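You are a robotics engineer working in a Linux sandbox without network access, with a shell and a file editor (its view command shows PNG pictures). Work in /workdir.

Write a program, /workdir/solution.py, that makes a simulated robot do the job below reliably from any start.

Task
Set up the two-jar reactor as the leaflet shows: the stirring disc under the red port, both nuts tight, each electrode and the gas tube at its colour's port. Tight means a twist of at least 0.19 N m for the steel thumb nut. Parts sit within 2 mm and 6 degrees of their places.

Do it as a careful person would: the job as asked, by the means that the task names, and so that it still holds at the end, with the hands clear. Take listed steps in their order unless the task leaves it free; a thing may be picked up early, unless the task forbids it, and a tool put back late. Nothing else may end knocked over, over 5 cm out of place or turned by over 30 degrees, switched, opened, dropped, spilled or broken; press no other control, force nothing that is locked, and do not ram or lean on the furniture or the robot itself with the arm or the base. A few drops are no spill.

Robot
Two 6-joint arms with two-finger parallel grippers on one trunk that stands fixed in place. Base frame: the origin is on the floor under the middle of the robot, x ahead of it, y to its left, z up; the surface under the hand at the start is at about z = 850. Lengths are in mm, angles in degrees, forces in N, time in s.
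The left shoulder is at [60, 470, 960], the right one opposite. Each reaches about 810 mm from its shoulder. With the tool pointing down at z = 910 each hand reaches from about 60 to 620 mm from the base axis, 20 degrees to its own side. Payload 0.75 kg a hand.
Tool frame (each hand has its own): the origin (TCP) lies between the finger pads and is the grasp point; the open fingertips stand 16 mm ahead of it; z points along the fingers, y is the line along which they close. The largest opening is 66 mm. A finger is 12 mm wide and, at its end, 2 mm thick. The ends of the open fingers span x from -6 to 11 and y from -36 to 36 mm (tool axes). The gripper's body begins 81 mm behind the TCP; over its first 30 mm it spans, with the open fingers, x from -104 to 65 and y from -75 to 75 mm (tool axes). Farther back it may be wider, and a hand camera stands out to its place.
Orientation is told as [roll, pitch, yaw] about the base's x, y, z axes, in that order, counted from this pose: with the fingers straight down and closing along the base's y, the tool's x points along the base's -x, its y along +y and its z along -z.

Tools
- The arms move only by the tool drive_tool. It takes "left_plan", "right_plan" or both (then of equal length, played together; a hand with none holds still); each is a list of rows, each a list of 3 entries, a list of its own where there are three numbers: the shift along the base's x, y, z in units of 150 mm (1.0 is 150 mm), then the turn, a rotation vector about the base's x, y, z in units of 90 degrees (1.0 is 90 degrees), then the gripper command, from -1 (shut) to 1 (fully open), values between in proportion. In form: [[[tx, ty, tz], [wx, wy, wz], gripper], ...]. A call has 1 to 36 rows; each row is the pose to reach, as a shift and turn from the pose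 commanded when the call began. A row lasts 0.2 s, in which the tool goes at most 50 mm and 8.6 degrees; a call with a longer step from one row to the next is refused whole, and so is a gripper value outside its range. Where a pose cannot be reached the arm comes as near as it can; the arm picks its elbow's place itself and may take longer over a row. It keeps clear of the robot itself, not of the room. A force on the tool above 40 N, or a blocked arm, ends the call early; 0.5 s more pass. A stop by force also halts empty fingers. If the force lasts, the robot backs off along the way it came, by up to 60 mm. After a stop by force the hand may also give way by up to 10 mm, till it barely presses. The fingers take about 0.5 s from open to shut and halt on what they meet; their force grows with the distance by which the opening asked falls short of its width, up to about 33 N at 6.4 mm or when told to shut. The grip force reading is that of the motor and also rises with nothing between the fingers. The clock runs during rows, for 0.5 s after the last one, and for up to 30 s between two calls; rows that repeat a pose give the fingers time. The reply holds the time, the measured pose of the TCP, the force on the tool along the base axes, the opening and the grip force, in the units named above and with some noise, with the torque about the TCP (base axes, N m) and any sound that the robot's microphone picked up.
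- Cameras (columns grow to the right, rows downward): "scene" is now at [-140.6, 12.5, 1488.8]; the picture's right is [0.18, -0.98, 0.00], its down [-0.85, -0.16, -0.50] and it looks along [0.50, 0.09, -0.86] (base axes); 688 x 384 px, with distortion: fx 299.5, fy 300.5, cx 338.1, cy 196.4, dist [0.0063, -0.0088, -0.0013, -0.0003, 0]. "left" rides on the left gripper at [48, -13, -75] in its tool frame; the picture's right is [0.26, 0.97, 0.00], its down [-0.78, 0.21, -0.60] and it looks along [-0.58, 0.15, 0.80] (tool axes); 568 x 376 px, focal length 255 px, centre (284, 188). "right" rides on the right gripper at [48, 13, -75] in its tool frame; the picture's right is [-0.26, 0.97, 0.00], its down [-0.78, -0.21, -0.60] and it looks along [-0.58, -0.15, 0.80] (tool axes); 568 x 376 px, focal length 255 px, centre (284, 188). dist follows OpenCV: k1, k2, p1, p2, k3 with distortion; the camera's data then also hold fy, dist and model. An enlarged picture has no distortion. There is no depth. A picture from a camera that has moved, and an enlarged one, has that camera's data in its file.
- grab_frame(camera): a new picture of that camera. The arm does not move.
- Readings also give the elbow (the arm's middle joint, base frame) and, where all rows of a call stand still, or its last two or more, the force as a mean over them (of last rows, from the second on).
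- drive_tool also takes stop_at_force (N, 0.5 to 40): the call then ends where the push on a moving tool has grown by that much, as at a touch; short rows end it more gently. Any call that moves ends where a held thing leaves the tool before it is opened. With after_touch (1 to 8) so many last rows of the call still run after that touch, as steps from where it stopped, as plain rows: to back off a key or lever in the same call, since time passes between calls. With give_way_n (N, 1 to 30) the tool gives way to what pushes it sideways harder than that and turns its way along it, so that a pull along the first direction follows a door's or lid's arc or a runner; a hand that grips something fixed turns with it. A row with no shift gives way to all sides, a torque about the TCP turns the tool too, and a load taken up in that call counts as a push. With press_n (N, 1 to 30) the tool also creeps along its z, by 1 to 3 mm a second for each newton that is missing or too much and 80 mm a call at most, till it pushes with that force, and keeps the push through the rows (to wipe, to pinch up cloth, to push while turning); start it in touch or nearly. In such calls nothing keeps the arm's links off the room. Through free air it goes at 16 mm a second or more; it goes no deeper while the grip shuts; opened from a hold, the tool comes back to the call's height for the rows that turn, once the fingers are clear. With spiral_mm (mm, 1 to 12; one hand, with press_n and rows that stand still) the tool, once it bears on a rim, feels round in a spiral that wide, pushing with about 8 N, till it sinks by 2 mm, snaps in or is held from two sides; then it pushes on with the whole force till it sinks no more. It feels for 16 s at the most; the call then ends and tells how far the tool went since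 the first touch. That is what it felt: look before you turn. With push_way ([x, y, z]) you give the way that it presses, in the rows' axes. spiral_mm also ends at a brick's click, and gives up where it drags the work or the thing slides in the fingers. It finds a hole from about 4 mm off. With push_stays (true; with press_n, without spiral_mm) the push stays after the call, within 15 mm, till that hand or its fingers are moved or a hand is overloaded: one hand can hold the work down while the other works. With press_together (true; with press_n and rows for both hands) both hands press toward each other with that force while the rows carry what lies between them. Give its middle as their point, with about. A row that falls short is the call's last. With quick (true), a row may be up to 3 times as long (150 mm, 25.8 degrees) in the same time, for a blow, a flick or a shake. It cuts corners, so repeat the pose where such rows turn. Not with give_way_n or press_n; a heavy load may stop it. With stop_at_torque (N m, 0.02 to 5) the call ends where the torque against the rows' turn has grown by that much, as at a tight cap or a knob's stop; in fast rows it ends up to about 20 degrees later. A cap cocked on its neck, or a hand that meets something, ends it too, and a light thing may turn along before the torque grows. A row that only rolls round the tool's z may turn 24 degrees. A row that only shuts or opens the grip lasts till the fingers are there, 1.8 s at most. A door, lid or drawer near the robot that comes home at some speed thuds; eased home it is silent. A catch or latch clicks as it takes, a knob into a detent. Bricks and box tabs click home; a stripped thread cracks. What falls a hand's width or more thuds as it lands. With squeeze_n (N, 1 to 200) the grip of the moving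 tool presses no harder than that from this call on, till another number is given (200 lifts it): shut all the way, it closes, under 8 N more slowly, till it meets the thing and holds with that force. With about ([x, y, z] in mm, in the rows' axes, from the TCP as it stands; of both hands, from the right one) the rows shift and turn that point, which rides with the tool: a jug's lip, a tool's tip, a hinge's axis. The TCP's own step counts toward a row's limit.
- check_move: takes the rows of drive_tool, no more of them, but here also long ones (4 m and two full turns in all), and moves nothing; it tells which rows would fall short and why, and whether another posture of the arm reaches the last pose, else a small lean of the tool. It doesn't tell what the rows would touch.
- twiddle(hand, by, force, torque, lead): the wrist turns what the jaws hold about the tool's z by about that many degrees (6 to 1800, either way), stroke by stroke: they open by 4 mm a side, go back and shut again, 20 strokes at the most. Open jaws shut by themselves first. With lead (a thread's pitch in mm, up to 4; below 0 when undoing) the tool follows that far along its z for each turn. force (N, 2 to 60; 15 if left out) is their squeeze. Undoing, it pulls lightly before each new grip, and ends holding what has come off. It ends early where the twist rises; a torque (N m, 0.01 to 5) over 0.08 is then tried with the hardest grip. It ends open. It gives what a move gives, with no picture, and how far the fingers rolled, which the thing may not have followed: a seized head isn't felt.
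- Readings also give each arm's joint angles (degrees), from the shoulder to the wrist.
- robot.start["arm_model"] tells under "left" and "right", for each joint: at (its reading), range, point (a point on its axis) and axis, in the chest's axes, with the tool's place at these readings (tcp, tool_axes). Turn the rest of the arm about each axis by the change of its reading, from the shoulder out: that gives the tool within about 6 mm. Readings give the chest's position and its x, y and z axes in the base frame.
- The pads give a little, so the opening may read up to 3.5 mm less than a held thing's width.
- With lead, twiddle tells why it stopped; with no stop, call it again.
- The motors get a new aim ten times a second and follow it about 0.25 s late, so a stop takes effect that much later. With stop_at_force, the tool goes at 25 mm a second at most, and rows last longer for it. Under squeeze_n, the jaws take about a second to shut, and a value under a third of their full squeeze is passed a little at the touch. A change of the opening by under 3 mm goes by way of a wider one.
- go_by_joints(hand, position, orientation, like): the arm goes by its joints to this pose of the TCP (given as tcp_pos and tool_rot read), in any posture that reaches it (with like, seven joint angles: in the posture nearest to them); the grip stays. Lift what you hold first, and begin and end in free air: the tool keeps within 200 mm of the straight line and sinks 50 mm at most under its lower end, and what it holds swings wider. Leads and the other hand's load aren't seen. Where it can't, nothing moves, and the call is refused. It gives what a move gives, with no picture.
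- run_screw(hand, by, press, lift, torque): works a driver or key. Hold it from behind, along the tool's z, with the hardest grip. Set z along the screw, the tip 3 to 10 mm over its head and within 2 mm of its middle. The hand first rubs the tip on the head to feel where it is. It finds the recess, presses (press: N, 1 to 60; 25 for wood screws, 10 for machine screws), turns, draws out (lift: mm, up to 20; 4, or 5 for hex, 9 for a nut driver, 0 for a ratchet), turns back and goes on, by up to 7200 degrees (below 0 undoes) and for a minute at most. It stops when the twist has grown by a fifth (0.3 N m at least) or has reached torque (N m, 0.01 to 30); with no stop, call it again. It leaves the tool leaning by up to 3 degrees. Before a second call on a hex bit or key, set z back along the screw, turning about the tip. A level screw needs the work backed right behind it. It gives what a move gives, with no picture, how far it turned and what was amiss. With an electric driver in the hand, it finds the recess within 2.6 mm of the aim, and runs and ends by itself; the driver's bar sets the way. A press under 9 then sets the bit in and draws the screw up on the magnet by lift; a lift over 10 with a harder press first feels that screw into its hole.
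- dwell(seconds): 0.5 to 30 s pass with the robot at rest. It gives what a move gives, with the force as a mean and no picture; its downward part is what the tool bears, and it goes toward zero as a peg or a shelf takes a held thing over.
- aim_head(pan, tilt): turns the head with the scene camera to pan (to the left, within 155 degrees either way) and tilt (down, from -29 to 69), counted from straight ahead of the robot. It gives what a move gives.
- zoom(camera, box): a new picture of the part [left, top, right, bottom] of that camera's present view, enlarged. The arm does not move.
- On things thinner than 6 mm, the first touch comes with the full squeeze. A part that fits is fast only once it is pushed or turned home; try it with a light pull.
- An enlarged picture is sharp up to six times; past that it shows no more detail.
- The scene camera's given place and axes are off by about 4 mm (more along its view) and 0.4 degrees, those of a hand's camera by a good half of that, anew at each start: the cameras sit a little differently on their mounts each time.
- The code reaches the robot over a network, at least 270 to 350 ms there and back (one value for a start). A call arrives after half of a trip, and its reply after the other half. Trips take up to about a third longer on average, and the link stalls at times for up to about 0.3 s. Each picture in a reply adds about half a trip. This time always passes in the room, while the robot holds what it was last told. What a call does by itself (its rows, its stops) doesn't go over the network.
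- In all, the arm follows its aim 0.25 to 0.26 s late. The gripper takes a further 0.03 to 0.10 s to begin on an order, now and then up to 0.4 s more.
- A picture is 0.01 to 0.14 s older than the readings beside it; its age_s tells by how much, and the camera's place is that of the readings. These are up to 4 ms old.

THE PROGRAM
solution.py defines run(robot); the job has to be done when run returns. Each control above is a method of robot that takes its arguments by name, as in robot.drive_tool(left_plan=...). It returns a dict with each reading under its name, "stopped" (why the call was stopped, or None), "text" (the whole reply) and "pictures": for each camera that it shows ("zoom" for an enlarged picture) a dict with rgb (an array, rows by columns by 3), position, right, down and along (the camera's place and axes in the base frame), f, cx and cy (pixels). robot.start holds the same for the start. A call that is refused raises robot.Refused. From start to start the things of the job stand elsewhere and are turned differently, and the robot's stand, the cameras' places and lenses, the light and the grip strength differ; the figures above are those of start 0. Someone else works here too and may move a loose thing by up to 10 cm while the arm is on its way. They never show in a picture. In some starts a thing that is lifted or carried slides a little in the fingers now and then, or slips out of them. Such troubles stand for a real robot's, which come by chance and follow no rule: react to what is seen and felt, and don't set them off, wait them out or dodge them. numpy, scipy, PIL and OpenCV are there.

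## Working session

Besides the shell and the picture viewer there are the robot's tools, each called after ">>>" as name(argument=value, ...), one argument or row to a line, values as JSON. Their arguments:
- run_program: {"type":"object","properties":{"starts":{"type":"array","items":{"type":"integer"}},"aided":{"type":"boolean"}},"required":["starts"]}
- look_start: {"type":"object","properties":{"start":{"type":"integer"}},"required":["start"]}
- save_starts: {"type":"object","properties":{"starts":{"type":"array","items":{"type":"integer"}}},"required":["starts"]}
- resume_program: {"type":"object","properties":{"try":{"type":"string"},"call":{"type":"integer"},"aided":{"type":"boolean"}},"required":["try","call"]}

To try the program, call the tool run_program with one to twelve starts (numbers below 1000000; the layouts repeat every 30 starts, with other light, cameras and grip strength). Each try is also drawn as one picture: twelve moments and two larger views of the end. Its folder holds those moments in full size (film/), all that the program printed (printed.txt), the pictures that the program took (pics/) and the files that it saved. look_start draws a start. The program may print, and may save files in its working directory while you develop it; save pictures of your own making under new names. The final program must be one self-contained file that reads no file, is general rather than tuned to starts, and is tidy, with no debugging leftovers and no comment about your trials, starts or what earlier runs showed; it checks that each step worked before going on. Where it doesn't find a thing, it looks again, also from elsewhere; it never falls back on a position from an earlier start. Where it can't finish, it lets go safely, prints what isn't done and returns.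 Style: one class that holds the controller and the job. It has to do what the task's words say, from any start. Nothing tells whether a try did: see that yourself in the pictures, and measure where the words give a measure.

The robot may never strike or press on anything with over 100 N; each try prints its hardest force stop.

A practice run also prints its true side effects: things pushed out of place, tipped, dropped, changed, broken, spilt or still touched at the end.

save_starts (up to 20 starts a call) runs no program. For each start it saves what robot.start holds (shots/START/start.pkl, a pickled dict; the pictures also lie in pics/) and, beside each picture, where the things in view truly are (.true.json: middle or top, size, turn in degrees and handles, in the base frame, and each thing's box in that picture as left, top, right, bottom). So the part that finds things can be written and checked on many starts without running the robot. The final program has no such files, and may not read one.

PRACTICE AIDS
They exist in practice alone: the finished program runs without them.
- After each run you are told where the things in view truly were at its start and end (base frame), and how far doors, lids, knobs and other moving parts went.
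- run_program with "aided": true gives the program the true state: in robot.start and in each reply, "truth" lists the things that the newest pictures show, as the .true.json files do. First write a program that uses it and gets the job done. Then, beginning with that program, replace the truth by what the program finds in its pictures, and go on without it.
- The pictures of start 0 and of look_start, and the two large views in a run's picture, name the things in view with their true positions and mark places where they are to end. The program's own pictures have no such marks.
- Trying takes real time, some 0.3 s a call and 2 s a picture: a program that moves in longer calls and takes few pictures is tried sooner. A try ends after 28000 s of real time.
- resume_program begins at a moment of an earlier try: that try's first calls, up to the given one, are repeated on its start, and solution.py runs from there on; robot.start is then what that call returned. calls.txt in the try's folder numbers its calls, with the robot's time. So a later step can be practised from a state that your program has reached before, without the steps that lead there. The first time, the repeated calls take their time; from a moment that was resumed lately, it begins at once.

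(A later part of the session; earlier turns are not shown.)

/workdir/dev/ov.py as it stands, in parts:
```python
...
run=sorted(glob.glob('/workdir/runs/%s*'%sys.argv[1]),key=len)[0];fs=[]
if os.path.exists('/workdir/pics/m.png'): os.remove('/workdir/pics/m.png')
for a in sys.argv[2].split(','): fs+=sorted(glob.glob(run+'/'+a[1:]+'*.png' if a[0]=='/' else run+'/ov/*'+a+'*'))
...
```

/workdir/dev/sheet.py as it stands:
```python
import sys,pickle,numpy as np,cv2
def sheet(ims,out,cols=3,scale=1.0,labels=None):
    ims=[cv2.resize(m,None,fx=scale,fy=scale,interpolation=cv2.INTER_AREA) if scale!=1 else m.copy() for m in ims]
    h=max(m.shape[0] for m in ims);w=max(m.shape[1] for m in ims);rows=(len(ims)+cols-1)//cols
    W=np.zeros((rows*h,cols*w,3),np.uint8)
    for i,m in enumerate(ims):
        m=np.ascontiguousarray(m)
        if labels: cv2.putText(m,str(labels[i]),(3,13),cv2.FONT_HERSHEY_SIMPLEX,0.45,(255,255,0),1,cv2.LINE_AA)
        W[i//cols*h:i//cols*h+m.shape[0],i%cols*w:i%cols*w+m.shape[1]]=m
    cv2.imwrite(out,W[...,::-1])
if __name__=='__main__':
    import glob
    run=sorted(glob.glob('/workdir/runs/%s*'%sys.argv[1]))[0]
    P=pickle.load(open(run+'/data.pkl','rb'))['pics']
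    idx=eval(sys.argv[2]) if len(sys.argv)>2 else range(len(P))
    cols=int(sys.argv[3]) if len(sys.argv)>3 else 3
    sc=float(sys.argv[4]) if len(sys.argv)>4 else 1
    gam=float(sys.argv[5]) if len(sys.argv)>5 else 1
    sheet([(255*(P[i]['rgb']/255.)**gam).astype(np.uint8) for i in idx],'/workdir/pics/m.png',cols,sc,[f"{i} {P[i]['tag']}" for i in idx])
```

>>> run_program(
  starts=[7,1,4,9,17],
  aided=true,
)

```text
start 7: the program ran to its end; ended at 667 s after 359 calls; force stops 0; side effects: none; picture: runs/035_start7/film.png
truly, at the start (base frame, mm): cell jar middle [221.0, 399.0, 891.0], turned 99.0 degrees; sealing collar middle [229.0, 507.0, 862.0], turned 49.0 degrees; cell jar middle [355.0, 290.0, 891.0], turned -90.0 degrees; sealing collar middle [306.0, 397.0, 863.0], turned -152.0 degrees; stirring disc middle [338.0, 511.0, 855.0], turned -166.0 degrees; cell lid middle [243.0, -155.0, 861.0], turned -90.0 degrees; bushing middle [204.0, 311.0, 865.0], turned 76.0 degrees; bushing middle [220.0, 110.0, 865.0], turned 145.0 degrees; bushing middle [351.0, 96.0, 865.0], turned 137.0 degrees; working electrode middle [380.0, -245.0, 912.0], turned -90.0 degrees; reference electrode middle [380.0, -65.0, 912.0], turned -90.0 degrees; counter electrode middle [380.0, -125.0, 912.0], turned -90.0 degrees; gas tube middle [380.0, -185.0, 915.0], turned -90.0 degrees; salt bridge middle [322.0, -155.0, 930.0], turned -90.0 degrees; steel thumb nut middle [380.0, 215.0, 862.0], turned -90.0 degrees; steel thumb nut middle [365.0, 7.0, 862.0], turned 44.0 degrees
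truly, at the end (base frame, mm): cell jar middle [221.0, 399.0, 891.0], turned 99.0 degrees; sealing collar middle [229.0, 507.0, 862.0], turned 49.0 degrees; cell jar middle [286.0, 161.0, 905.0], turned -26.0 degrees; sealing collar middle [306.0, 397.0, 863.0], turned -152.0 degrees; stirring disc middle [288.0, 147.0, 879.0], turned -114.0 degrees; cell lid middle [222.0, -157.0, 861.0], turned -90.0 degrees; bushing middle [204.0, 311.0, 865.0], turned 76.0 degrees; bushing middle [221.0, 110.0, 865.0], turned 145.0 degrees; bushing middle [352.0, 96.0, 865.0], turned 137.0 degrees; working electrode middle [381.0, -245.0, 912.0], turned -90.0 degrees; reference electrode middle [381.0, -65.0, 912.0], turned -90.0 degrees; counter electrode middle [381.0, -125.0, 912.0], turned -90.0 degrees; gas tube middle [381.0, -185.0, 915.0], turned -90.0 degrees; salt bridge middle [323.0, -155.0, 930.0], turned -90.0 degrees; steel thumb nut middle [381.0, 215.0, 862.0], turned -90.0 degrees; steel thumb nut middle [366.0, 7.0, 862.0], turned 44.0 degrees
survey 97s 27 pics cpu 53 missing [] collar(-55,397):3mm,12deg disc(52,398):3mm,0deg
Mishap: the jar does not sit right.
rock [([293.0, 167.0, 884.0], 90)]
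end [([287.0, 147.0, 879.0], 0)]

start 1: the program ran to its end; ended at 401 s after 228 calls; force stops 0; side effects: none; picture: runs/035_start1/film.png
truly, at the start (base frame, mm): cell jar middle [378.0, 298.0, 891.0], turned -40.0 degrees; sealing collar middle [379.0, 439.0, 863.0], turned 55.0 degrees; cell jar middle [491.0, 229.0, 891.0], turned -28.0 degrees; sealing collar middle [524.0, 431.0, 863.0], turned 49.0 degrees; stirring disc middle [446.0, 349.0, 861.0], turned 126.0 degrees; cell lid middle [393.0, -205.0, 861.0], turned -90.0 degrees; bushing middle [378.0, 191.0, 865.0], turned 80.0 degrees; bushing middle [349.0, -6.0, 865.0], turned -178.0 degrees; working electrode middle [530.0, -295.0, 912.0], turned -90.0 degrees; reference electrode middle [530.0, -115.0, 912.0], turned -90.0 degrees; counter electrode middle [530.0, -175.0, 912.0], turned -90.0 degrees; gas tube middle [530.0, -235.0, 915.0], turned -90.0 degrees; salt bridge middle [472.0, -205.0, 930.0], turned -90.0 degrees; steel thumb nut middle [530.0, 165.0, 862.0], turned -90.0 degrees; steel thumb nut middle [525.0, -55.0, 862.0], turned -80.0 degrees; jar stand middle [435.0, 60.0, 913.0], turned -90.0 degrees
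truly, at the end (base frame, mm): cell jar middle [435.0, 112.0, 905.0], turned 37.0 degrees; sealing collar middle [379.0, 439.0, 863.0], turned 55.0 degrees; cell jar middle [491.0, 229.0, 891.0], turned -28.0 degrees; sealing collar middle [524.0, 431.0, 863.0], turned 49.0 degrees; stirring disc middle [432.0, 105.0, 884.0], turned -14.0 degrees; cell lid middle [371.0, -209.0, 861.0], turned -92.0 degrees; bushing middle [537.0, 60.0, 868.0], turned -70.0 degrees; bushing middle [378.0, 191.0, 865.0], turned 80.0 degrees; bushing middle [349.0, -6.0, 865.0], turned -178.0 degrees; working electrode middle [530.0, -295.0, 912.0], turned -90.0 degrees; reference electrode middle [530.0, -115.0, 912.0], turned -90.0 degrees; counter electrode middle [530.0, -175.0, 912.0], turned -90.0 degrees; gas tube middle [530.0, -235.0, 915.0], turned -90.0 degrees; salt bridge middle [472.0, -205.0, 930.0], turned -90.0 degrees; steel thumb nut middle [530.0, 165.0, 862.0], turned -90.0 degrees; steel thumb nut middle [525.0, -55.0, 862.0], turned -80.0 degrees
survey 109s 44 pics cpu 51 missing []
end [([432.0, 105.0, 884.0], 90)]

start 4: the program ran to its end; ended at 513 s after 256 calls; force stops 0; side effects: none; picture: runs/035_start4/film.png
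truly, at the start (base frame, mm): cell jar middle [369.0, 182.0, 891.0], turned -70.0 degrees; sealing collar middle [334.0, 334.0, 863.0], turned 36.0 degrees; cell jar middle [474.0, 200.0, 891.0], turned -5.0 degrees; sealing collar middle [395.0, 482.0, 857.0], turned 54.0 degrees; cell lid middle [352.0, -318.0, 861.0], turned 98.0 degrees; bushing middle [396.0, -151.0, 865.0], turned -89.0 degrees; bushing middle [485.0, 288.0, 865.0], turned -88.0 degrees; working electrode middle [480.0, -345.0, 912.0], turned -90.0 degrees; reference electrode middle [480.0, -165.0, 912.0], turned -90.0 degrees; counter electrode middle [480.0, -225.0, 912.0], turned -90.0 degrees; gas tube middle [480.0, -285.0, 915.0], turned -90.0 degrees; salt bridge middle [422.0, -255.0, 930.0], turned -90.0 degrees; steel thumb nut middle [480.0, 115.0, 862.0], turned -90.0 degrees; steel thumb nut middle [480.0, -95.0, 862.0], turned -90.0 degrees; set-up board middle [405.0, 10.0, 891.0], turned -90.0 degrees; jar stand middle [385.0, 10.0, 913.0], turned -90.0 degrees
truly, at the end (base frame, mm): cell jar middle [385.0, 62.0, 905.0], turned -55.0 degrees; sealing collar middle [334.0, 334.0, 863.0], turned 36.0 degrees; cell jar middle [474.0, 200.0, 891.0], turned -5.0 degrees; sealing collar middle [395.0, 482.0, 857.0], turned 54.0 degrees; stirring disc middle [390.0, 76.0, 879.0], turned -163.0 degrees; cell lid middle [322.0, -321.0, 861.0], turned 89.0 degrees; bushing middle [485.0, 288.0, 865.0], turned -88.0 degrees; working electrode middle [480.0, -346.0, 912.0], turned -90.0 degrees; counter electrode middle [480.0, -225.0, 912.0], turned -90.0 degrees; gas tube middle [482.0, -286.0, 927.0], turned -45.0 degrees; salt bridge middle [422.0, -255.0, 930.0], turned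 -90.0 degrees; steel thumb nut middle [480.0, 115.0, 862.0], turned -90.0 degrees; red crocodile clip middle [571.0, -221.0, 855.0], turned 0.0 degrees; red lead middle [645.0, -412.0, 852.0]; set-up board middle [405.0, 10.0, 891.0], turned -90.0 degrees; webcam middle [789.0, -398.0, 909.0], turned -90.0 degrees
survey 102s 31 pics cpu 52 missing []
rock [([402.0, 56.0, 884.0], 90)]
end [([390.0, 76.0, 879.0], 180)]

start 9: the program crashed; ended at 831 s after 463 calls; force stops 1, the hardest at 42 N; side effects: none; picture: runs/035_start9/film.png
truly, at the start (base frame, mm): cell jar middle [288.0, 233.0, 891.0], turned 30.0 degrees; sealing collar middle [369.0, 360.0, 863.0], turned 91.0 degrees; cell jar middle [405.0, 240.0, 891.0], turned -90.0 degrees; sealing collar middle [272.0, 432.0, 863.0], turned 29.0 degrees; stirring disc middle [355.0, 412.0, 861.0], turned -90.0 degrees; cell lid middle [293.0, -205.0, 861.0], turned -90.0 degrees; bushing middle [499.0, 378.0, 859.0], turned -83.0 degrees; bushing middle [262.0, 327.0, 865.0], turned 26.0 degrees; bushing middle [400.0, 23.0, 865.0], turned -45.0 degrees; working electrode middle [430.0, -295.0, 912.0], turned -90.0 degrees; reference electrode middle [430.0, -115.0, 912.0], turned -90.0 degrees; counter electrode middle [430.0, -175.0, 912.0], turned -90.0 degrees; gas tube middle [430.0, -235.0, 915.0], turned -90.0 degrees; salt bridge middle [372.0, -205.0, 930.0], turned -90.0 degrees; steel thumb nut middle [400.0, 129.0, 862.0], turned 87.0 degrees; steel thumb nut middle [430.0, -45.0, 862.0], turned -90.0 degrees
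truly, at the end (base frame, mm): cell jar middle [335.0, 113.0, 905.0], turned 90.0 degrees; sealing collar middle [369.0, 361.0, 863.0], turned 91.0 degrees; cell jar middle [404.0, 240.0, 891.0], turned -90.0 degrees; sealing collar middle [272.0, 433.0, 863.0], turned 29.0 degrees; stirring disc middle [325.0, 113.0, 879.0], turned -37.0 degrees; cell lid middle [269.0, -206.0, 861.0], turned -93.0 degrees; bushing middle [499.0, 378.0, 859.0], turned -83.0 degrees; bushing middle [262.0, 328.0, 865.0], turned 25.0 degrees; bushing middle [398.0, 23.0, 865.0], turned -46.0 degrees; working electrode middle [428.0, -295.0, 912.0], turned -90.0 degrees; reference electrode middle [428.0, -115.0, 912.0], turned -90.0 degrees; counter electrode middle [428.0, -175.0, 912.0], turned -90.0 degrees; gas tube middle [270.0, -32.0, 863.0], turned 4.0 degrees; salt bridge middle [370.0, -204.0, 930.0], turned -90.0 degrees; steel thumb nut middle [399.0, 129.0, 862.0], turned 87.0 degrees; steel thumb nut middle [428.0, -45.0, 862.0], turned -90.0 degrees
survey 130s 34 pics cpu 54 missing []
Mishap: the disc slipped out of the fingers.
end [([327.0, 113.0, 879.0], 0)]
Mishap: the blue slipped out of the fingers.
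Mishap: the blue is not seen in the hand.
Mishap: the blue is not where it was.
Mishap: the blue is not where it was.
Traceback (most recent call last):
  File "/workdir/dev/job.py", line 2026, in persist
    return action(*arguments)
  File "/workdir/dev/x_rock.py", line 20, in <lambda>
    s.persist(lambda:s.shift_to(s.plan(b,[place(name,inv(s.stand.pose)@shift(*at,RACK_TOP-SHAFTS[name]),SHAFTS[name])])))
                     ~~~~~~~~~~^^^^^^^^^^^^^^^^^^^^^^^^^^^^^^^^^^^^^^^^^^^^^^^^^^^^^^^^^^^^^^^^^^^^^^^^^^^^^^^^^^^^^^^^^
  File "/workdir/dev/job.py", line 1771, in shift_to
    self.take(way)
    ~~~~~~~~~^^^^^
  File "/workdir/dev/job.py", line 1538, in take
    self.examine(arm, thing, thing.pose @ on_thing)
    ~~~~~~~~~~~~^^^^^^^^^^^^^^^^^^^^^^^^^^^^^^^^^^^
  File "/workdir/dev/job.py", line 1531, in examine
    raise Trouble('the %s is not where it was' % thing.name)
job.Trouble: the blue is not where it was

During handling of the above exception, another exception occurred:

Traceback (most recent call last):
  File "solution.py", line 3, in run
    def run(robot): XR(robot).trial()
                    ~~~~~~~~~~~~~~~^^
  File "/workdir/dev/x_rock.py", line 20, in trial
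    s.persist(lambda:s.shift_to(s.plan(b,[place(name,inv(s.stand.pose)@shift(*at,RACK_TOP-SHAFTS[name]),SHAFTS[name])])))
    ~~~~~~~~~^^^^^^^^^^^^^^^^^^^^^^^^^^^^^^^^^^^^^^^^^^^^^^^^^^^^^^^^^^^^^^^^^^^^^^^^^^^^^^^^^^^^^^^^^^^^^^^^^^^^^^^^^^^^
  File "/workdir/dev/job.py", line 2030, in persist
    self.let_go()
    ~~~~~~~~~~~^^
  File "/workdir/dev/wrap.py", line 45, in let_go
    if s.most<0 or s.robot.t>2600: raise Enough()
                                   ^^^^^^^^^^^^^^
wrap.Enough

start 17: the program ran to its end; ended at 435 s after 227 calls; force stops 0; side effects: none; picture: runs/035_start17/film.png
truly, at the start (base frame, mm): cell jar middle [257.0, 340.0, 891.0], turned -90.0 degrees; sealing collar middle [387.0, 604.0, 857.0], turned -39.0 degrees; cell jar middle [355.0, 340.0, 891.0], turned -90.0 degrees; sealing collar middle [341.0, 449.0, 863.0], turned 105.0 degrees; stirring disc middle [277.0, 515.0, 861.0], turned -84.0 degrees; cell lid middle [243.0, -105.0, 861.0], turned -90.0 degrees; bushing middle [356.0, 109.0, 865.0], turned -119.0 degrees; bushing middle [213.0, 66.0, 865.0], turned 14.0 degrees; bushing middle [293.0, 7.0, 865.0], turned -16.0 degrees; reference electrode middle [380.0, -15.0, 912.0], turned -90.0 degrees; counter electrode middle [380.0, -75.0, 912.0], turned -90.0 degrees; gas tube middle [380.0, -135.0, 915.0], turned -90.0 degrees; salt bridge middle [322.0, -105.0, 930.0], turned -90.0 degrees; steel thumb nut middle [390.0, 252.0, 862.0], turned -18.0 degrees; steel thumb nut middle [380.0, 55.0, 862.0], turned -90.0 degrees; set-up board middle [305.0, 160.0, 891.0], turned -90.0 degrees
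truly, at the end (base frame, mm): cell jar middle [285.0, 212.0, 905.0], turned -16.0 degrees; sealing collar middle [387.0, 604.0, 857.0], turned -39.0 degrees; cell jar middle [355.0, 340.0, 891.0], turned -90.0 degrees; sealing collar middle [341.0, 449.0, 863.0], turned 105.0 degrees; stirring disc middle [284.0, 205.0, 879.0], turned 14.0 degrees; cell lid middle [225.0, -103.0, 861.0], turned -91.0 degrees; bushing middle [356.0, 109.0, 865.0], turned -119.0 degrees; bushing middle [213.0, 66.0, 865.0], turned 14.0 degrees; bushing middle [293.0, 7.0, 865.0], turned -16.0 degrees; working electrode middle [380.0, -195.0, 912.0], turned -88.0 degrees; reference electrode middle [380.0, -15.0, 912.0], turned -90.0 degrees; counter electrode middle [380.0, -75.0, 912.0], turned -90.0 degrees; gas tube middle [380.0, -135.0, 915.0], turned -90.0 degrees; salt bridge middle [322.0, -105.0, 930.0], turned -90.0 degrees; steel thumb nut middle [390.0, 252.0, 862.0], turned -18.0 degrees; steel thumb nut middle [380.0, 55.0, 862.0], turned -90.0 degrees
survey 100s 38 pics cpu 53 missing []
end [([284.0, 205.0, 879.0], 180)]
```

```bash
cd /workdir/runs; for d in 035_start*; do echo "== $d"; grep -a -E "sits_disc|truth.*disc" $d/log.txt | cut -c1-150; done; echo; grep -a -A75 "plan blue" 035_start9/log.txt | grep -av -E " look |checkpoint" | cut -c1-170 | head -70
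```

```text
== 035_start1
122 217s truth [('jar', '[0.0 52.0 49.0]', 0), ('jar', '[56.0 169.0 35.0]', 0), ('disc', '[11.0 289.0 5.0]', 0)]
149 273s sits_disc sc 0.46 n 31 [-3.5 -10.1 0.1 0.0 -0.0 0.0]
152 278s sits_disc sc 0.66 n 32 [-3.7 -8.8 0.1 -0.0 -0.0 0.0]
152 278s truth [('jar', '[0.0 52.0 49.0]', 0), ('jar', '[56.0 169.0 35.0]', 0), ('disc', '[-3.0 45.0 28.0]', 90)]
== 035_start17
125 250s truth [('jar', '[0.0 52.0 49.0]', 0), ('jar', '[70.0 180.0 35.0]', 0), ('disc', '[-8.0 355.0 5.0]', 0)]
149 302s sits_disc sc 0.71 n 59 [-0.6 -6.7 0.0 0.1 -0.0 0.0]
149 302s truth [('jar', '[0.0 52.0 49.0]', 0), ('jar', '[70.0 180.0 35.0]', 0), ('disc', '[-1.0 45.0 23.0]', 180)]
== 035_start4
104 214s truth [('jar', '[0.0 52.0 49.0]', 0), ('jar', '[89.0 190.0 35.0]', 0), ('disc', '[39.0 314.0 5.0]', 0)]
128 266s sits_disc sc 0.43 n 45 [23.6 -7.5 0.1 0.1 0.1 -0.0]
131 271s sits_disc sc 0.44 n 57 [18.5 -5.8 0.1 0.0 -0.0 -0.0]
134 278s sits_disc sc 0.37 n 40 [22.2 -6.1 0.0 0.0 0.1 -0.0]
134 278s truth [('disc', '[17.0 46.0 28.0]', 90)]
177 364s truth [('jar', '[0.0 52.0 49.0]', 0), ('jar', '[89.0 190.0 35.0]', 0), ('disc', '[5.0 66.0 23.0]', 180)]
180 369s sits_disc sc 0.84 n 58 [4.8 14.3 -0.0 -0.1 0.0 -0.0]
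180 369s truth [('jar', '[0.0 52.0 49.0]', 0), ('jar', '[89.0 190.0 35.0]', 0), ('disc', '[5.0 66.0 23.0]', 180)]
== 035_start7
101 208s truth [('jar', '[-64.0 289.0 35.0]', 0), ('collar', '[-56.0 396.0 6.0]', 12), ('jar', '[2.0 55.0 53.0]', 9), ('collar', '[21.0 287.0 7.0]', 0
137 276s truth [('jar', '[-64.0 289.0 35.0]', 0), ('jar', '[0.0 51.0 49.0]', 0), ('disc', '[53.0 401.0 -1.0]', 0)]
160 331s sits_disc sc 0.48 n 60 [9.9 7.0 0.1 -0.0 0.1 -0.0]
163 336s sits_disc sc 0.54 n 60 [9.7 6.7 0.1 0.1 -0.0 -0.0]
166 343s sits_disc sc 0.26 n 58 [8.1 8.5 0.0 -0.0 0.0 0.0]
166 343s truth [('disc', '[8.0 57.0 28.0]', 90)]
208 437s truth [('jar', '[-64.0 289.0 35.0]', 0), ('jar', '[0.0 51.0 49.0]', 0), ('disc', '[2.0 37.0 23.0]', 0)]
211 440s sits_disc sc 0.79 n 58 [1.9 -15.1 0.1 -0.0 -0.0 0.0]
211 440s truth [('jar', '[-64.0 289.0 35.0]', 0), ('jar', '[0.0 51.0 49.0]', 0), ('disc', '[2.0 37.0 23.0]', 0)]
== 035_start9
115 242s truth [('jar', '[1.0 52.0 49.0]', 0), ('jar', '[70.0 180.0 35.0]', 0), ('disc', '[20.0 352.0 5.0]', 0)]
132 281s truth [('jar', '[1.0 52.0 49.0]', 0), ('collar', '[34.0 300.0 7.0]', 0), ('jar', '[70.0 180.0 35.0]', 0), ('collar', '[-63.0 372.0 7.0]', 0),
138 287s sits_disc sc 0.74 n 58 [-8.4 0.6 0.1 0.0 -0.0 0.0]
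141 292s sits_disc sc 0.68 n 58 [-8.6 0.8 -0.0 0.0 -0.0 -0.0]
141 292s truth [('jar', '[1.0 52.0 49.0]', 0), ('jar', '[70.0 180.0 35.0]', 0), ('disc', '[-8.0 53.0 23.0]', 0)]
262 518s truth [('jar', '[1.0 52.0 49.0]', 0), ('collar', '[34.0 300.0 7.0]', 0), ('jar', '[70.0 180.0 35.0]', 0), ('collar', '[-63.0 372.0 7.0]', 0),
445 792s truth [('jar', '[0.0 52.0 49.0]', 0), ('collar', '[34.0 300.0 7.0]', 0), ('jar', '[69.0 180.0 35.0]', 0), ('collar', '[-63.0 373.0 7.0]', 0),
457 822s truth [('jar', '[0.0 53.0 49.0]', 0), ('collar', '[34.0 301.0 7.0]', 0), ('jar', '[69.0 180.0 35.0]', 0), ('collar', '[-63.0 373.0 7.0]', 0),
463 830s truth [('jar', '[0.0 53.0 49.0]', 0), ('collar', '[34.0 301.0 7.0]', 0), ('jar', '[69.0 180.0 35.0]', 0), ('collar', '[-63.0 373.0 7.0]', 0),

141 292s plan blue right 0 0.01 [95.8 -294.7 7.0 -0.0 -0.1 -0.0] [95.0 -295.0 7.2 0.0 0.0 -90.0] 0
146 307s see_blue sc 0.77 n 116 [-0.4 -4.5 -0.0 -0.1 0.1 -0.0] True [95.4 -299.3 7.0 -0.1 -0.0 -0.0] 0.37
149 312s see_blue sc 0.72 n 118 [1.6 0.9 -0.0 0.1 0.1 0.0] True [96.9 -298.4 6.9 -0.1 0.1 -0.0] 0.37
153 321s grip [-0.2 0.1 -1.2 -0.1 0.3 0.3] 14.50
158 336s held sc 0.62 n 145 [-0.1 -0.2 -0.1 -2.3 0.3 -0.0] sc 0.66 n 142 [-0.2 -0.7 -1.6 -2.3 0.3 -0.0]
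162 343s down [1.5 -0.8 74.3 -0.1 -0.3 -0.2] 0 [1.6 0.5 0.5]
163 344s down [1.9 -0.9 71.8 -0.1 -0.4 -0.3] 0 [2.2 1.7 0.5]
164 346s down [0.3 -0.5 70.3 -0.0 -0.1 0.0] 0 [1.6 0.4 1.1]
165 347s down [-0.6 -0.3 67.6 -0.0 0.0 -0.0] 0 [1.5 0.3 1.2]
166 348s down [-0.2 -0.2 66.8 -0.0 -0.1 -0.0] 1.40 [1.9 0.6 1.6]
167 350s down [0.0 0.2 56.2 0.1 -0.3 -0.1] 0 [-0.7 -0.3 0.9]
168 352s down [0.0 0.1 44.4 0.2 -0.3 -0.1] 0 [0.1 0.8 0.4]
169 354s down [0.2 -0.2 33.2 0.1 -0.4 -0.0] 0 [1.4 1.0 1.6]
170 355s down [2.1 1.5 27.2 0.4 -1.0 0.0] 6.01 [-1.0 -0.4 14.4]
171 357s down [5.0 5.0 26.2 1.4 -2.5 0.2] 16.94 [-1.4 -0.4 23.6]
173 360s stall 26.16
174 360s held sc 0.69 n 111 [-0.3 -0.6 0.6 -1.3 -0.4 -0.0] sc 0.66 n 112 [-0.3 -0.5 0.8 -1.5 -0.4 -0.0]
175 364s down [3.2 0.7 28.6 -1.1 -0.9 -0.3] 0 [-0.5 0.1 1.6]
176 366s down [3.9 2.1 25.9 -0.1 -2.0 0.0] 9.34 [0.7 -0.7 15.4]
177 368s down [6.1 3.4 23.5 0.7 -3.1 -0.1] 17.82 [0.5 -0.2 24.3]
181 374s stall 23.49
182 374s held sc 0.34 n 109 [-0.2 -0.7 1.1 -1.2 -0.8 -0.0] sc 0.53 n 118 [-0.2 -0.1 3.8 -1.4 -0.8 -0.0]
183 378s down [3.4 -2.2 27.8 -1.1 -1.2 -0.0] 6.87 [1.2 0.2 0.9]
184 380s down [5.6 -0.5 26.7 -0.3 -2.5 -0.3] 17.78 [-0.7 -2.0 12.6]
186 383s stall 26.73
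187 383s held sc 0.67 n 120 [0.0 -0.1 -0.2 0.5 0.4 0.0] sc 0.68 n 119 [0.1 -0.1 -0.4 0.7 0.3 0.0]
188 387s down [2.4 3.0 27.2 0.8 -0.3 -0.1] 0 [1.2 1.3 0.8]
189 389s down [5.1 4.2 26.1 1.5 -1.2 -0.0] 10.98 [0.2 -1.7 15.7]
190 391s down [7.1 4.6 25.8 2.5 -2.9 -0.0] 21.77 [1.3 -0.7 25.7]
193 396s stall 25.79
194 396s held sc 0.62 n 123 [-0.1 -0.1 1.2 1.0 -0.9 -0.0] sc 0.63 n 124 [-0.1 0.0 1.5 0.9 -0.8 -0.0]
195 399s down [4.5 -0.1 27.4 1.0 -1.3 -0.4] 0 [1.4 -0.1 1.0]
196 401s down [5.6 1.1 26.4 1.7 -2.4 -0.1] 11.03 [0.4 -1.8 14.7]
197 403s down [6.0 2.8 22.0 2.5 -3.7 -0.3] 18.03 [1.0 -0.5 21.1]
201 410s stall 22.00
202 410s held sc 0.18 n 98 [-0.1 -1.5 0.8 0.0 -0.1 -0.0] sc 0.40 n 107 [-0.0 -0.4 4.4 -3.7 -0.5 0.1] sc 0.36 n 109 [-0.1 -0.2 4.9 -3.0 -0.4 0.1]
203 414s down [1.5 -0.6 33.1 -3.1 -1.2 0.0] 12.70 [-3.6 -3.1 2.6]
204 416s down [3.1 0.1 25.7 -2.8 -1.8 -0.2] 0 [-3.8 -3.1 12.1]
205 418s down [5.2 1.4 25.5 -2.0 -3.0 -0.3] 10.49 [-5.3 -4.3 20.9]
206 420s down [7.8 3.2 24.3 -1.1 -4.4 -0.7] 19.76 [-3.9 -4.1 27.4]
210 427s stall 24.27
211 427s held sc 0.41 n 99 [-0.2 -0.6 0.7 -1.1 -0.7 -0.0] sc 0.51 n 107 [0.1 -0.2 2.8 -2.4 -0.4 0.1]
212 431s down [4.0 -2.2 30.0 -2.1 -0.9 -0.3] 6.78 [2.1 2.2 1.1]
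213 432s down [4.1 -1.0 26.4 -1.5 -1.8 -0.6] 15.12 [0.4 -0.9 9.6]
215 436s stall 26.35
216 436s held sc 0.52 n 108 [0.1 0.1 0.3 -0.6 -0.2 0.0] sc 0.52 n 109 [0.2 0.0 0.6 -0.9 -0.1 0.0]
217 439s down [1.8 1.3 34.9 0.2 -1.0 0.1] 10.53 [0.2 0.3 2.2]
218 441s down [2.5 0.7 26.7 0.3 -1.5 -0.3] 0 [0.9 0.4 4.0]
219 443s down [4.6 3.3 26.5 1.3 -2.8 -0.2] 11.52 [-0.4 -0.7 17.3]
220 445s down [6.7 4.5 25.0 2.2 -4.2 -0.2] 21.47 [-0.1 -0.7 29.2]
222 448s stall 24.95
223 448s held sc 0.36 n 99 [-0.1 -0.6 0.9 0.8 -0.8 -0.1] sc 0.55 n 106 [0.2 -0.3 3.3 -0.9 -0.4 0.0]
224 452s down [3.7 -0.6 29.7 -0.8 -0.4 -0.0] 0 [-1.6 -1.6 3.3]
225 454s down [5.7 0.4 26.8 -0.1 -1.5 -0.5] 9.06 [-2.4 -3.4 15.3]
226 456s down [4.1 2.3 19.2 0.4 -2.4 -0.7] 0 [0.2 -1.3 18.1]
227 458s down [2.8 2.8 17.3 0.6 -2.7 0.1] 2.31 [1.4 -0.3 20.8]
228 459s down [2.2 3.0 17.0 0.8 -3.1 0.3] 4.30 [3.1 1.2 18.9]
229 460s down [1.6 2.9 16.8 1.1 -3.6 0.4] 6.30 [4.3 1.7 23.5]
230 461s down [1.6 3.3 16.8 1.6 -3.7 -0.0] 8.52 [6.0 2.1 24.3]
231 462s down [1.7 3.7 17.0 2.1 -4.0 -0.4] 10.96 [8.1 5.1 25.6]
232 463s down [2.1 4.0 17.3 2.5 -4.6 -0.4] 13.39 [12.1 7.5 27.1]
237 472s stall 17.28
238 472s held sc 0.11 n 81 [0.2 -1.2 0.6 2.1 0.3 -0.1] sc 0.38 n 86 [0.3 -1.3 9.0 1.6 -0.5 -0.2] sc 0.42 n 84 [0.2 -2.8 6.2 -1.0 -0.4 0.0]
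239 476s down [3.4 6.9 30.8 2.2 -1.4 0.3] 9.56 [-0.1 -0.1 1.5]
240 478s down [3.0 6.7 26.0 2.9 -2.2 0.5] 16.77 [1.0 0.3 10.1]
243 483s stall 25.97
244 483s held sc 0.41 n 100 [-0.0 -0.1 0.7 0.7 -0.4 -0.1] sc 0.59 n 108 [0.3 -0.2 2.1 -1.8 0.3 0.1]
245 487s down [4.0 -0.1 29.6 -1.7 -0.0 -0.3] 0 [0.9 0.9 1.7]
246 489s down [5.2 0.5 27.5 -0.8 -1.3 -0.5] 9.87 [-2.9 -3.8 18.1]
247 491s down [6.3 1.1 27.5 -0.0 -2.5 -0.6] 21.85 [-3.9 -3.6 32.3]
```

```bash
cd /workdir/runs; grep -a -A28 "plan blue" 035_start4/log.txt | grep -av -E " look |checkpoint" | cut -c1-170; echo;  grep -a -B22 "trouble" 035_start7/log.txt | grep -av -E " look |checkpoint" | cut -c1-170
```

```text
180 369s plan blue right 0 0.00 [95.8 -294.8 6.9 -0.1 -0.1 -0.0] [95.0 -295.0 7.2 0.0 0.0 150.0] 0
184 382s see_blue sc 0.80 n 117 [-1.4 0.8 -0.1 0.2 -0.1 0.1] True [94.5 -293.8 6.9 0.0 -0.2 0.1] 0.44
187 387s see_blue sc 0.80 n 100 [0.3 -0.5 -0.1 0.1 0.0 0.0] True [94.8 -294.2 6.8 0.2 -0.2 0.1] 0.44
194 402s grip [-0.1 0.3 0.3 0.2 0.2 -0.0] 14.80
197 410s held sc 0.62 n 149 [-0.3 0.1 -0.3 1.5 2.1 -0.0] sc 0.69 n 148 [-0.5 0.4 -0.9 1.5 2.1 -0.0]
201 417s down [-0.0 -0.6 72.1 -0.3 0.0 -0.1] 0 [2.2 1.6 1.3]
202 418s down [0.6 -0.4 71.8 -0.3 -0.1 -0.1] 1.89 [0.8 0.3 1.1]
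203 420s down [0.2 1.0 68.8 -0.3 -0.1 0.0] 0 [2.0 1.5 2.3]
204 421s down [-0.6 0.9 65.9 -0.3 0.0 0.1] 0 [1.0 0.5 1.5]
205 423s down [-0.6 0.7 55.2 -0.3 -0.0 0.2] 0 [1.9 1.4 1.5]
206 425s down [-0.8 -0.1 43.7 -0.3 -0.1 0.2] 0 [0.1 1.2 0.9]
207 427s down [0.1 0.2 33.2 -0.2 -0.2 0.2] 0 [0.5 0.3 2.1]
208 428s down [1.9 0.6 26.6 -0.0 -0.8 0.1] 0 [0.7 0.6 14.2]
209 430s down [5.8 1.4 26.2 0.6 -2.4 -0.2] 11.18 [-0.3 0.5 22.9]
210 432s down [6.1 2.3 20.3 1.0 -3.4 0.0] 0 [0.8 1.2 25.5]
211 434s down [-2.1 6.1 14.7 1.1 -3.2 0.5] 0 [0.2 2.2 22.8]
212 436s down [-2.2 3.3 11.9 1.0 -3.1 0.6] 0 [-2.3 2.0 26.3]
213 437s down [-1.2 3.8 11.6 1.3 -3.2 0.4] 1.91 [-3.0 1.6 28.2]
214 438s down [0.9 -2.5 9.0 1.3 -3.1 -0.4] 0 [-1.1 1.0 19.6]
215 439s down [1.0 -4.2 4.9 1.1 -2.9 -0.6] 0 [-2.4 1.1 23.9]
216 441s down [1.9 -1.8 0.4 1.2 -3.2 -0.3] 0 [-1.8 1.6 22.8]
217 442s down [-0.1 1.4 -2.0 1.3 -3.2 0.2] 0 [-0.8 2.7 24.3]
220 448s plan red right 0 0.00 [94.5 -353.4 5.0 0.0 -0.2 -0.0] [95.0 -355.0 5.2 0.0 0.0 0.0] 0
224 457s see_red sc 0.82 n 105 [0.9 -1.4 -0.0 -0.0 0.1 -0.0] True [95.3 -354.8 4.9 -0.0 -0.1 -0.1] 0.20
227 462s see_red sc 0.84 n 105 [0.3 -0.1 0.0 -0.1 0.1 -0.0] True [95.6 -355.0 5.0 -0.1 -0.0 -0.1] 0.20

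74 167s grip [0.3 0.2 -0.3 -0.2 0.2 -0.1] 56.50
77 173s held sc 0.83 n 180 [0.3 0.6 -0.0 -0.2 -0.2 -0.0] sc 0.83 n 180 [0.3 0.6 -0.0 -0.2 -0.2 -0.0]
79 173s host sc 0.80 n 501 [-0.0 0.1 0.2 0.0 0.0 -0.0]
82 185s down [-1.0 0.0 17.7 0.3 0.2 0.2] 0 [0.5 0.3 1.0]
83 186s down [-0.4 -0.2 16.4 0.3 0.2 0.2] 0 [-0.5 0.1 0.9]
84 188s down [-0.1 -0.7 14.1 0.2 0.2 0.2] 0 [0.1 -1.0 0.1]
85 189s down [-1.0 -0.2 11.5 0.2 0.3 -0.4] 0 [0.0 0.5 0.7]
86 190s down [0.2 -0.0 9.8 0.3 0.3 -0.1] 0 [0.4 -0.7 0.1]
87 191s down [0.7 -0.1 8.1 0.3 0.3 -0.1] 0 [-0.1 1.0 7.6]
88 192s down [1.0 0.3 7.7 0.3 0.3 -0.1] 1.80 [-0.9 1.7 12.1]
89 193s down [2.2 1.1 6.8 0.2 0.1 0.0] 3.11 [0.5 3.0 14.4]
90 194s down [2.9 1.3 6.1 0.1 -0.1 0.3] 4.62 [0.9 3.5 15.9]
91 195s down [3.7 1.7 5.4 -0.0 -0.3 0.5] 6.14 [2.3 4.1 16.4]
92 197s down [5.6 4.4 1.3 0.1 -0.8 1.3] 0 [-0.2 7.8 20.8]
93 198s down [4.9 4.4 0.7 0.1 -0.8 0.9] 1.66 [-0.3 12.4 21.3]
94 200s down [4.8 4.0 -0.5 0.2 -1.2 0.6] 0 [0.7 13.7 22.9]
95 202s down [4.1 2.6 -2.1 -0.0 -1.3 0.4] 0 [2.1 13.8 22.6]
101 208s host sc 0.66 n 829 [-0.2 0.1 0.2 0.0 0.0 -0.1]
101 208s sits_jar sc 0.43 n 185 [1.1 1.1 3.3 -4.7 2.4 0.0]
101 208s trouble the jar does not sit right
```

```bash
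cd /workdir/dev; cat > t_ins.py <<'EOF'
import re,glob,sys,numpy as np,collections
runs=sys.argv[1].split(',');S=collections.defaultdict(list)
for f in sorted(f for r in runs for f in glob.glob('/workdir/runs/%s_start*/log.txt'%r)):
    name=None;cur=[]
    for l in open(f,errors='ignore'):
        w=l.split()
        if w[2]=='plan': name=w[3]
        if w[2]=='down':
            v=[float(x) for x in re.findall(r'-?\d+\.?\d*',l.split('down')[1])];cur.append(v)
        elif cur:
            S[name].append((f.split('/')[3],int(w[0]),w[2],np.array(cur)));cur=[]
for n,L in S.items():
    first=[c[0,9] for *_,c in L];mx=[(c[c[:,2]>2.5,9]-c[0,9]).max(initial=0) for *_,c in L];end=[c[-1,9] for *_,c in L]
    print(n,len(L),'first',np.percentile(first,[0,50,100]).round(1),'rise above 2.5mm',np.percentile(mx,[50,75,90,100]).round(1),'end force',np.percentile(end,[0,50,100]).round(1),'end h',np.percentile([c[-1,2] for *_,c in L if c[-1,2]<3],[0,50,100]).round(1),'stalls',sum(t in('stall','spiral') for _,_,t,_ in L))
    if len(sys.argv)>2:
      for (r,k,t,c),m in zip(L,mx):
        if m>float(sys.argv[2]): print('    ',r,k,t,' '.join('%.0f:%.0f'%(x[2],x[9]) for x in c))
EOF
python3 t_ins.py 029,035 6
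```

```text
jar 28 first [-1.5  0.2  1.3] rise above 2.5mm [ 9.8 14.8 18.2 22.3] end force [-1.7 12.  24.1] end h [-4.6 -0.1  1.9] stalls 20
     029_start10 214 spiral 19:0 18:0 16:0 14:-0 13:-0 12:0 10:0 10:-1 9:4 9:6 7:6 8:6 8:8 8:8
     029_start13 134 spiral 15:0 14:0 12:1 10:1 10:-0 10:1 8:8 8:8 8:9 8:9
     029_start13 170 spiral 19:1 13:0 11:0 8:1 8:4 8:6 8:8
     029_start16 178 spiral 19:0 17:-0 17:-0 14:1 13:-0 10:-0 9:1 8:0 8:0 8:8 8:8
     029_start16 211 spiral 18:1 16:1 14:0 12:0 8:0 8:5 8:12 8:12
     029_start19 120 spiral 19:-0 18:1 14:0 13:-0 12:1 10:0 9:0 8:6 8:8 8:10
     029_start19 155 spiral 18:0 15:2 13:1 11:0 10:2 8:8 8:13 8:15 8:17
     029_start2 271 spiral 21:0 14:1 14:0 10:1 9:-0 8:-0 8:9 8:11 8:12
     029_start5 160 spiral 19:-2 18:-1 18:1 9:-0 8:3 8:7 8:8 8:10
     029_start6 135 spiral 19:-0 16:-0 13:-1 12:0 9:0 8:-0 8:5 8:6 8:8
     029_start7 123 look 17:0 16:0 14:0 10:0 9:0 7:10 7:10 5:14 3:17 3:21 2:24
     029_start7 161 look 19:-0 16:1 14:1 12:1 10:1 8:4 8:9 8:14 6:13 6:16 6:19 5:22 -0:20 -1:23 -1:25 -5:22
     029_start8 116 spiral 20:0 20:-1 19:-0 13:-0 12:0 12:-1 9:-0 8:4 8:6 8:6
     029_start8 148 spiral 17:0 16:1 12:-0 12:1 10:1 8:0 8:10 8:12 8:14
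     035_start1 116 spiral 19:0 17:0 14:1 12:0 10:2 9:1 8:7 7:13 7:12 6:12
     035_start17 119 spiral 18:-0 16:1 14:0 12:0 9:0 8:7 8:12 8:15 7:16 7:18
     035_start4 171 spiral 20:-0 19:-0 16:1 13:-0 11:0 11:-0 10:2 8:8 8:12 8:13 8:14
     035_start7 100 look 18:1 16:1 14:0 12:1 10:0 8:8 8:12 7:14 6:16 5:16 1:21 1:21 -0:23 -2:23
     035_start7 131 spiral 18:-1 14:1 14:1 11:-1 9:1 7:3 8:7 7:13 7:17
     035_start7 202 spiral 19:0 16:0 14:1 12:1 10:1 8:8 8:12 8:15 8:19
collar 21 first [-1.7  0.7  2. ] rise above 2.5mm [0.8 1.3 1.8 3.3] end force [-0.3  6.8 16.7] end h [-0.7  0.   1.4] stalls 1
lid 25 first [-6.2 -1.4  2.8] rise above 2.5mm [ 3.2 10.  12.2 13.2] end force [-2.5  8.  14.3] end h [0.2 0.8 1.5] stalls 14
     029_start13 311 stall 28:-0 25:-1 23:-1 23:-0 23:0 22:1 20:2 18:1 12:4 11:8 11:13
     029_start13 319 stall 15:1 12:8 11:14
     029_start13 330 stall 24:-6 25:-3 20:-1 19:-1 14:3 12:6
     029_start13 348 stall 31:-2 26:-0 24:-3 23:-1 22:4 22:7 22:5 22:8
     029_start13 359 stall 30:-2 27:-1 24:-0 23:1 22:6 22:7 22:8 22:8
     029_start13 374 stall 32:-3 33:-3 30:-0 28:-2 25:-3 25:-2 24:-2 22:1 22:6 22:7 22:8
     029_start19 308 stall 30:-4 30:-3 26:-1 25:-1 22:6 22:5 22:5 21:8
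     029_start5 303 stall 30:-1 24:-2 22:8 22:9 21:10 21:9
     029_start8 285 stall 32:-2 32:-2 25:1 21:-0 20:-1 19:-1 16:-1 4:-1 4:3 4:6 4:8
nut 41 first [-2.   0.6  2.1] rise above 2.5mm [ 4.4  9.  11.6 13.6] end force [ 3.1  9.2 15. ] end h [-2.2  0.2  1. ] stalls 21
     029_start13 439 look 12:-1 9:1 8:1 6:2 5:9 5:10 0:6 0:10 0:11
     029_start16 400 stall 12:-1 11:0 5:1 5:6 5:7 5:8
     029_start16 547 stall 15:-2 16:1 11:0 8:1 6:2 6:6 6:6 6:7
     029_start16 556 stall 10:1 8:1 6:8 6:9 6:10 6:10
     029_start19 517 stall 11:0 10:1 8:1 4:1 4:4 4:10 4:13 4:13
     029_start2 456 stall 12:-0 12:1 6:1 6:8 6:10 6:11
     029_start2 613 stall 8:-1 8:0 8:1 5:7 5:10 5:10 5:11
     029_start3 344 stall 12:-0 7:-1 6:0 5:2 5:6 5:10
     029_start7 323 look 11:1 9:2 6:0 6:8 5:13 5:14 4:15 -0:13 -1:15 -2:15
     029_start7 464 stall 10:1 8:1 5:1 5:5 5:12 5:13
     029_start7 475 stall 11:-1 12:-0 12:-1 10:1 5:3 5:8 5:8 5:11
     029_start8 478 stall 15:1 12:1 10:-1 7:1 6:8 6:8 6:9 6:11
     029_start8 489 stall 12:0 10:-0 11:1 6:4 6:8 6:7 6:9
     029_start8 508 stall 10:2 9:0 6:3 6:7 6:11 6:12
     029_start8 517 stall 11:1 6:6 6:4 6:6 6:8
     029_start8 541 stall 14:1 10:1 8:0 6:7 6:7 6:7 6:10
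bushing 50 first [-1.4  0.5  2. ] rise above 2.5mm [ 4.   7.9 10.7 15.6] end force [ 0.6  9.4 16.9] end h [-1.   0.5  2.7] stalls 23
     029_start5 674 stall 16:0 12:1 11:0 10:0 10:2 7:4 7:9 7:9 7:9
     029_start5 683 stall 12:0 8:2 8:6 7:7 7:8
     029_start5 695 stall 14:2 11:0 10:1 10:1 8:7 8:9 8:9 8:10
     029_start5 747 stall 15:0 13:1 11:1 9:1 8:3 8:10 8:11 8:11
     029_start5 758 stall 16:-0 13:-1 12:1 11:1 8:8 8:9 8:10 8:10
     029_start5 770 stall 14:-0 13:-1 12:1 11:1 8:9 7:8 7:10 8:10
     029_start5 781 stall 17:2 10:1 6:1 3:7 3:9 3:11 3:15
     029_start5 802 stall 16:1 14:1 12:0 10:0 9:1 9:0 7:2 6:1 3:5 3:10 3:11
     029_start5 813 look 7:1 4:1 3:7 3:11 3:16
     029_start7 666 stall 17:1 15:1 11:0 9:2 9:6 9:4 8:8
     029_start7 677 stall 15:1 12:2 11:2 10:9 10:12 10:16 10:17
     029_start8 761 stall 18:2 10:1 8:6 8:6 8:8 8:8
     029_start8 770 stall 10:1 10:1 8:3 8:3 8:6 8:8
     029_start8 798 stall 18:-0 16:-1 16:2 9:2 8:3 8:6 8:6 8:7
     029_start8 819 stall 16:-0 16:0 16:1 14:0 8:3 8:6 8:9 8:9
     029_start8 876 stall 14:2 14:1 11:2 10:1 8:1 7:7 7:9 7:10 7:11
     029_start8 886 stall 13:-1 11:-0 10:-0 8:4 7:7 7:10 7:11
     029_start8 896 stall 15:-0 14:1 11:1 8:4 8:3 8:10 7:10
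     029_start8 913 look 16:-1 13:2 9:2 7:4 7:7 7:4 6:1 -0:2 -1:8 -1:11 -1:14
green 16 first [-1.9  0.3  2.2] rise above 2.5mm [3.9 8.2 9.5 9.8] end force [ 1.7  8.  12.1] end h [-2.2 -0.3  1.6] stalls 7
     029_start16 804 stall 75:-0 74:-0 73:1 72:1 71:2 71:4 71:7 71:8
     029_start16 817 stall 79:-2 80:-1 81:0 81:2 76:1 73:2 73:1 72:2 72:3 72:5
     029_start16 830 stall 80:-1 78:0 78:1 76:2 74:1 72:4 72:6 72:9 72:8
     029_start19 763 stall 78:1 76:1 74:2 72:2 72:8 72:9 72:11
     029_start19 775 stall 79:-1 80:-0 80:0 77:0 74:0 73:0 72:0 72:6 72:8
     029_start19 787 stall 77:-1 77:-1 76:0 75:2 72:1 70:2 70:6 70:6 70:9
     029_start5 844 stall 79:2 77:-0 77:0 76:0 73:1 72:2 72:6 72:7 72:8
red 16 first [-2.5  0.7  2.3] rise above 2.5mm [ 1.8  5.2  9.2 26.9] end force [ 0.6  8.9 24.3] end h [-2.  -0.4  1.7] stalls 3
     029_start7 812 look 81:0 80:2 74:2 72:2 72:5 72:7 65:1 57:2 48:2 36:2 24:2 12:2 1:2 1:3 1:6
     035_start17 194 plan 79:-2 79:1 76:1 70:1 69:2 65:1 56:0 46:1 34:1 27:2 18:2 15:2 12:2 11:2 8:2 8:8 7:6 2:2 -1:8 -1:8 -1:11
     035_start4 220 plan 72:1 72:1 69:2 66:2 55:2 44:1 33:2 27:14 26:23 20:26 15:23 12:26 12:28 9:20 5:24 0:23 -2:24
     035_start7 325 plan 16:1 15:2 16:4 15:9 12:1 10:2 8:1 7:1 5:1 1:1 -1:6 -1:11 -1:15
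yellow 15 first [-2.1  1.8  2.6] rise above 2.5mm [2.  4.6 5.1 7.6] end force [ 0.7  7.1 10.6] end h [-1.6 -0.4  0.2] stalls 6
     029_start5 940 stall 74:2 72:2 71:6 71:6 71:6 71:10
blue 41 first [-1.4  1.1  7.9] rise above 2.5mm [13.  18.2 24.3 30.6] end force [ 3.4 12.6 32.3] end h [-1.7 -0.4  0.7] stalls 32
     029_start8 1081 stall 75:2 71:0 68:2 63:2 50:2 37:1 26:2 16:0 14:1 11:1 10:1 9:2 9:8 9:8 9:10
     035_start7 251 stall 77:1 75:1 72:1 70:1 67:1 56:2 44:2 32:2 20:1 15:2 11:1 9:1 8:4 8:8 8:13 8:15
     035_start7 264 stall 18:-1 18:0 18:2 16:4 14:2 11:1 9:6 9:10 9:11 9:13
     035_start7 284 stall 20:2 16:2 13:2 9:5 9:9 9:10 9:15
     035_start7 298 stall 16:-0 16:1 16:1 16:3 16:6 12:3 10:1 9:9 9:9 8:11 9:12
     035_start7 308 stall 14:-0 12:1 12:1 9:2 9:7 9:12 9:14
     035_start9 173 stall 74:0 72:0 70:1 68:1 67:2 56:1 44:0 33:2 27:14 26:24
     035_start9 181 stall 29:2 26:15 24:24
     035_start9 186 stall 28:1 27:13
     035_start9 193 stall 27:1 26:16 26:26
     035_start9 201 stall 27:1 26:15 22:21
     035_start9 210 stall 33:3 26:12 26:21 24:27
     035_start9 215 stall 30:1 26:10
     035_start9 222 stall 35:2 27:4 26:17 25:29
     035_start9 237 stall 30:3 27:15 19:18 17:21 17:19 17:24 17:24 17:26 17:27
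     035_start9 243 stall 31:2 26:10
     035_start9 251 stall 30:2 28:18 28:32
     035_start9 258 stall 34:1 28:12
     035_start9 262 trouble 27:8 27:24
     035_start9 302 stall 76:1 75:2 72:1 71:1 69:1 67:1 64:13 48:2 37:3 24:1 22:15 21:19 21:26
     035_start9 319 stall 24:0 15:1 12:1 10:-0 10:-0 7:1 7:-0 6:1 6:6 6:13 6:18
     035_start9 331 stall 14:-1 15:1 15:2 13:2 11:1 8:6 8:10 8:10 8:11
     035_start9 343 stall 15:0 12:-1 10:-1 10:2 8:2 8:9 8:13 8:11
     035_start9 365 stall 14:-0 14:2 14:5 11:2 10:4 10:14 10:14 10:14
     035_start9 378 stall 18:1 12:1 10:2 8:2 8:6 8:8 8:9
     035_start9 392 stall 23:3 15:2 14:9 14:12 14:12 14:12 14:14 14:16 14:16
     035_start9 403 stall 18:1 17:2 16:6 13:4 10:2 10:9 10:11 10:12
     035_start9 418 stall 20:-0 17:1 14:1 13:4 10:5 10:9 10:12 10:16
     035_start9 432 stall 17:2 14:1 12:3 12:5 12:7 12:10 12:11 12:13 12:15
     035_start9 444 stall 15:1 13:4 13:8 13:13 13:15 13:16 13:19 13:21
bridge 10 first [0.6 1.4 2.2] rise above 2.5mm [1.8 2.4 3.  8.2] end force [3.2 6.8 9.6] end h [-1.4 -0.4  0.7] stalls 2
     029_start19 985 stall 71:1 67:2 64:2 63:2 60:2 60:1 59:1 46:1 33:1 21:1 12:0 6:4 6:7 6:10
```

```bash
cd /workdir/dev; cat ov.py; python3 - <<'EOF'
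import cv2,glob,numpy as np
F=sorted(glob.glob('/workdir/runs/035_start*/ov/*sits_disc.jpg'))+sorted(glob.glob('/workdir/runs/029_start7/ov/*sits_disc.jpg'))
ims=[]
for f in F:
    im=cv2.imread(f);h,w=im.shape[:2];im=cv2.resize(im[h//2-130:h//2+130,w//2-150:w//2+150],(300,260));cv2.putText(im,f.split('/')[3][4:]+' '+f.split('/')[-1][:3],(4,14),0,.5,(0,255,255),1);ims.append(im)
ims+=[np.zeros_like(ims[0])]*(-len(ims)%5)
cv2.imwrite('/workdir/pics/m.png',np.vstack([np.hstack(ims[i:i+5]) for i in range(0,len(ims),5)]));print(h,w)
EOF
```

```text
import sys,glob,os,cv2
from sheet import sheet
run=sorted(glob.glob('/workdir/runs/%s*'%sys.argv[1]),key=len)[0];fs=[]
if os.path.exists('/workdir/pics/m.png'): os.remove('/workdir/pics/m.png')
for a in sys.argv[2].split(','): fs+=sorted(glob.glob(run+'/'+a[1:]+'*.png' if a[0]=='/' else run+'/ov/*'+a+'*'))
sheet([cv2.imread(f)[...,::-1] for f in fs],'/workdir/pics/m.png',int(sys.argv[3]) if len(sys.argv)>3 else 3,float(sys.argv[4]) if len(sys.argv)>4 else 1,[os.path.basename(f)[:-4] for f in fs])
376 568
```

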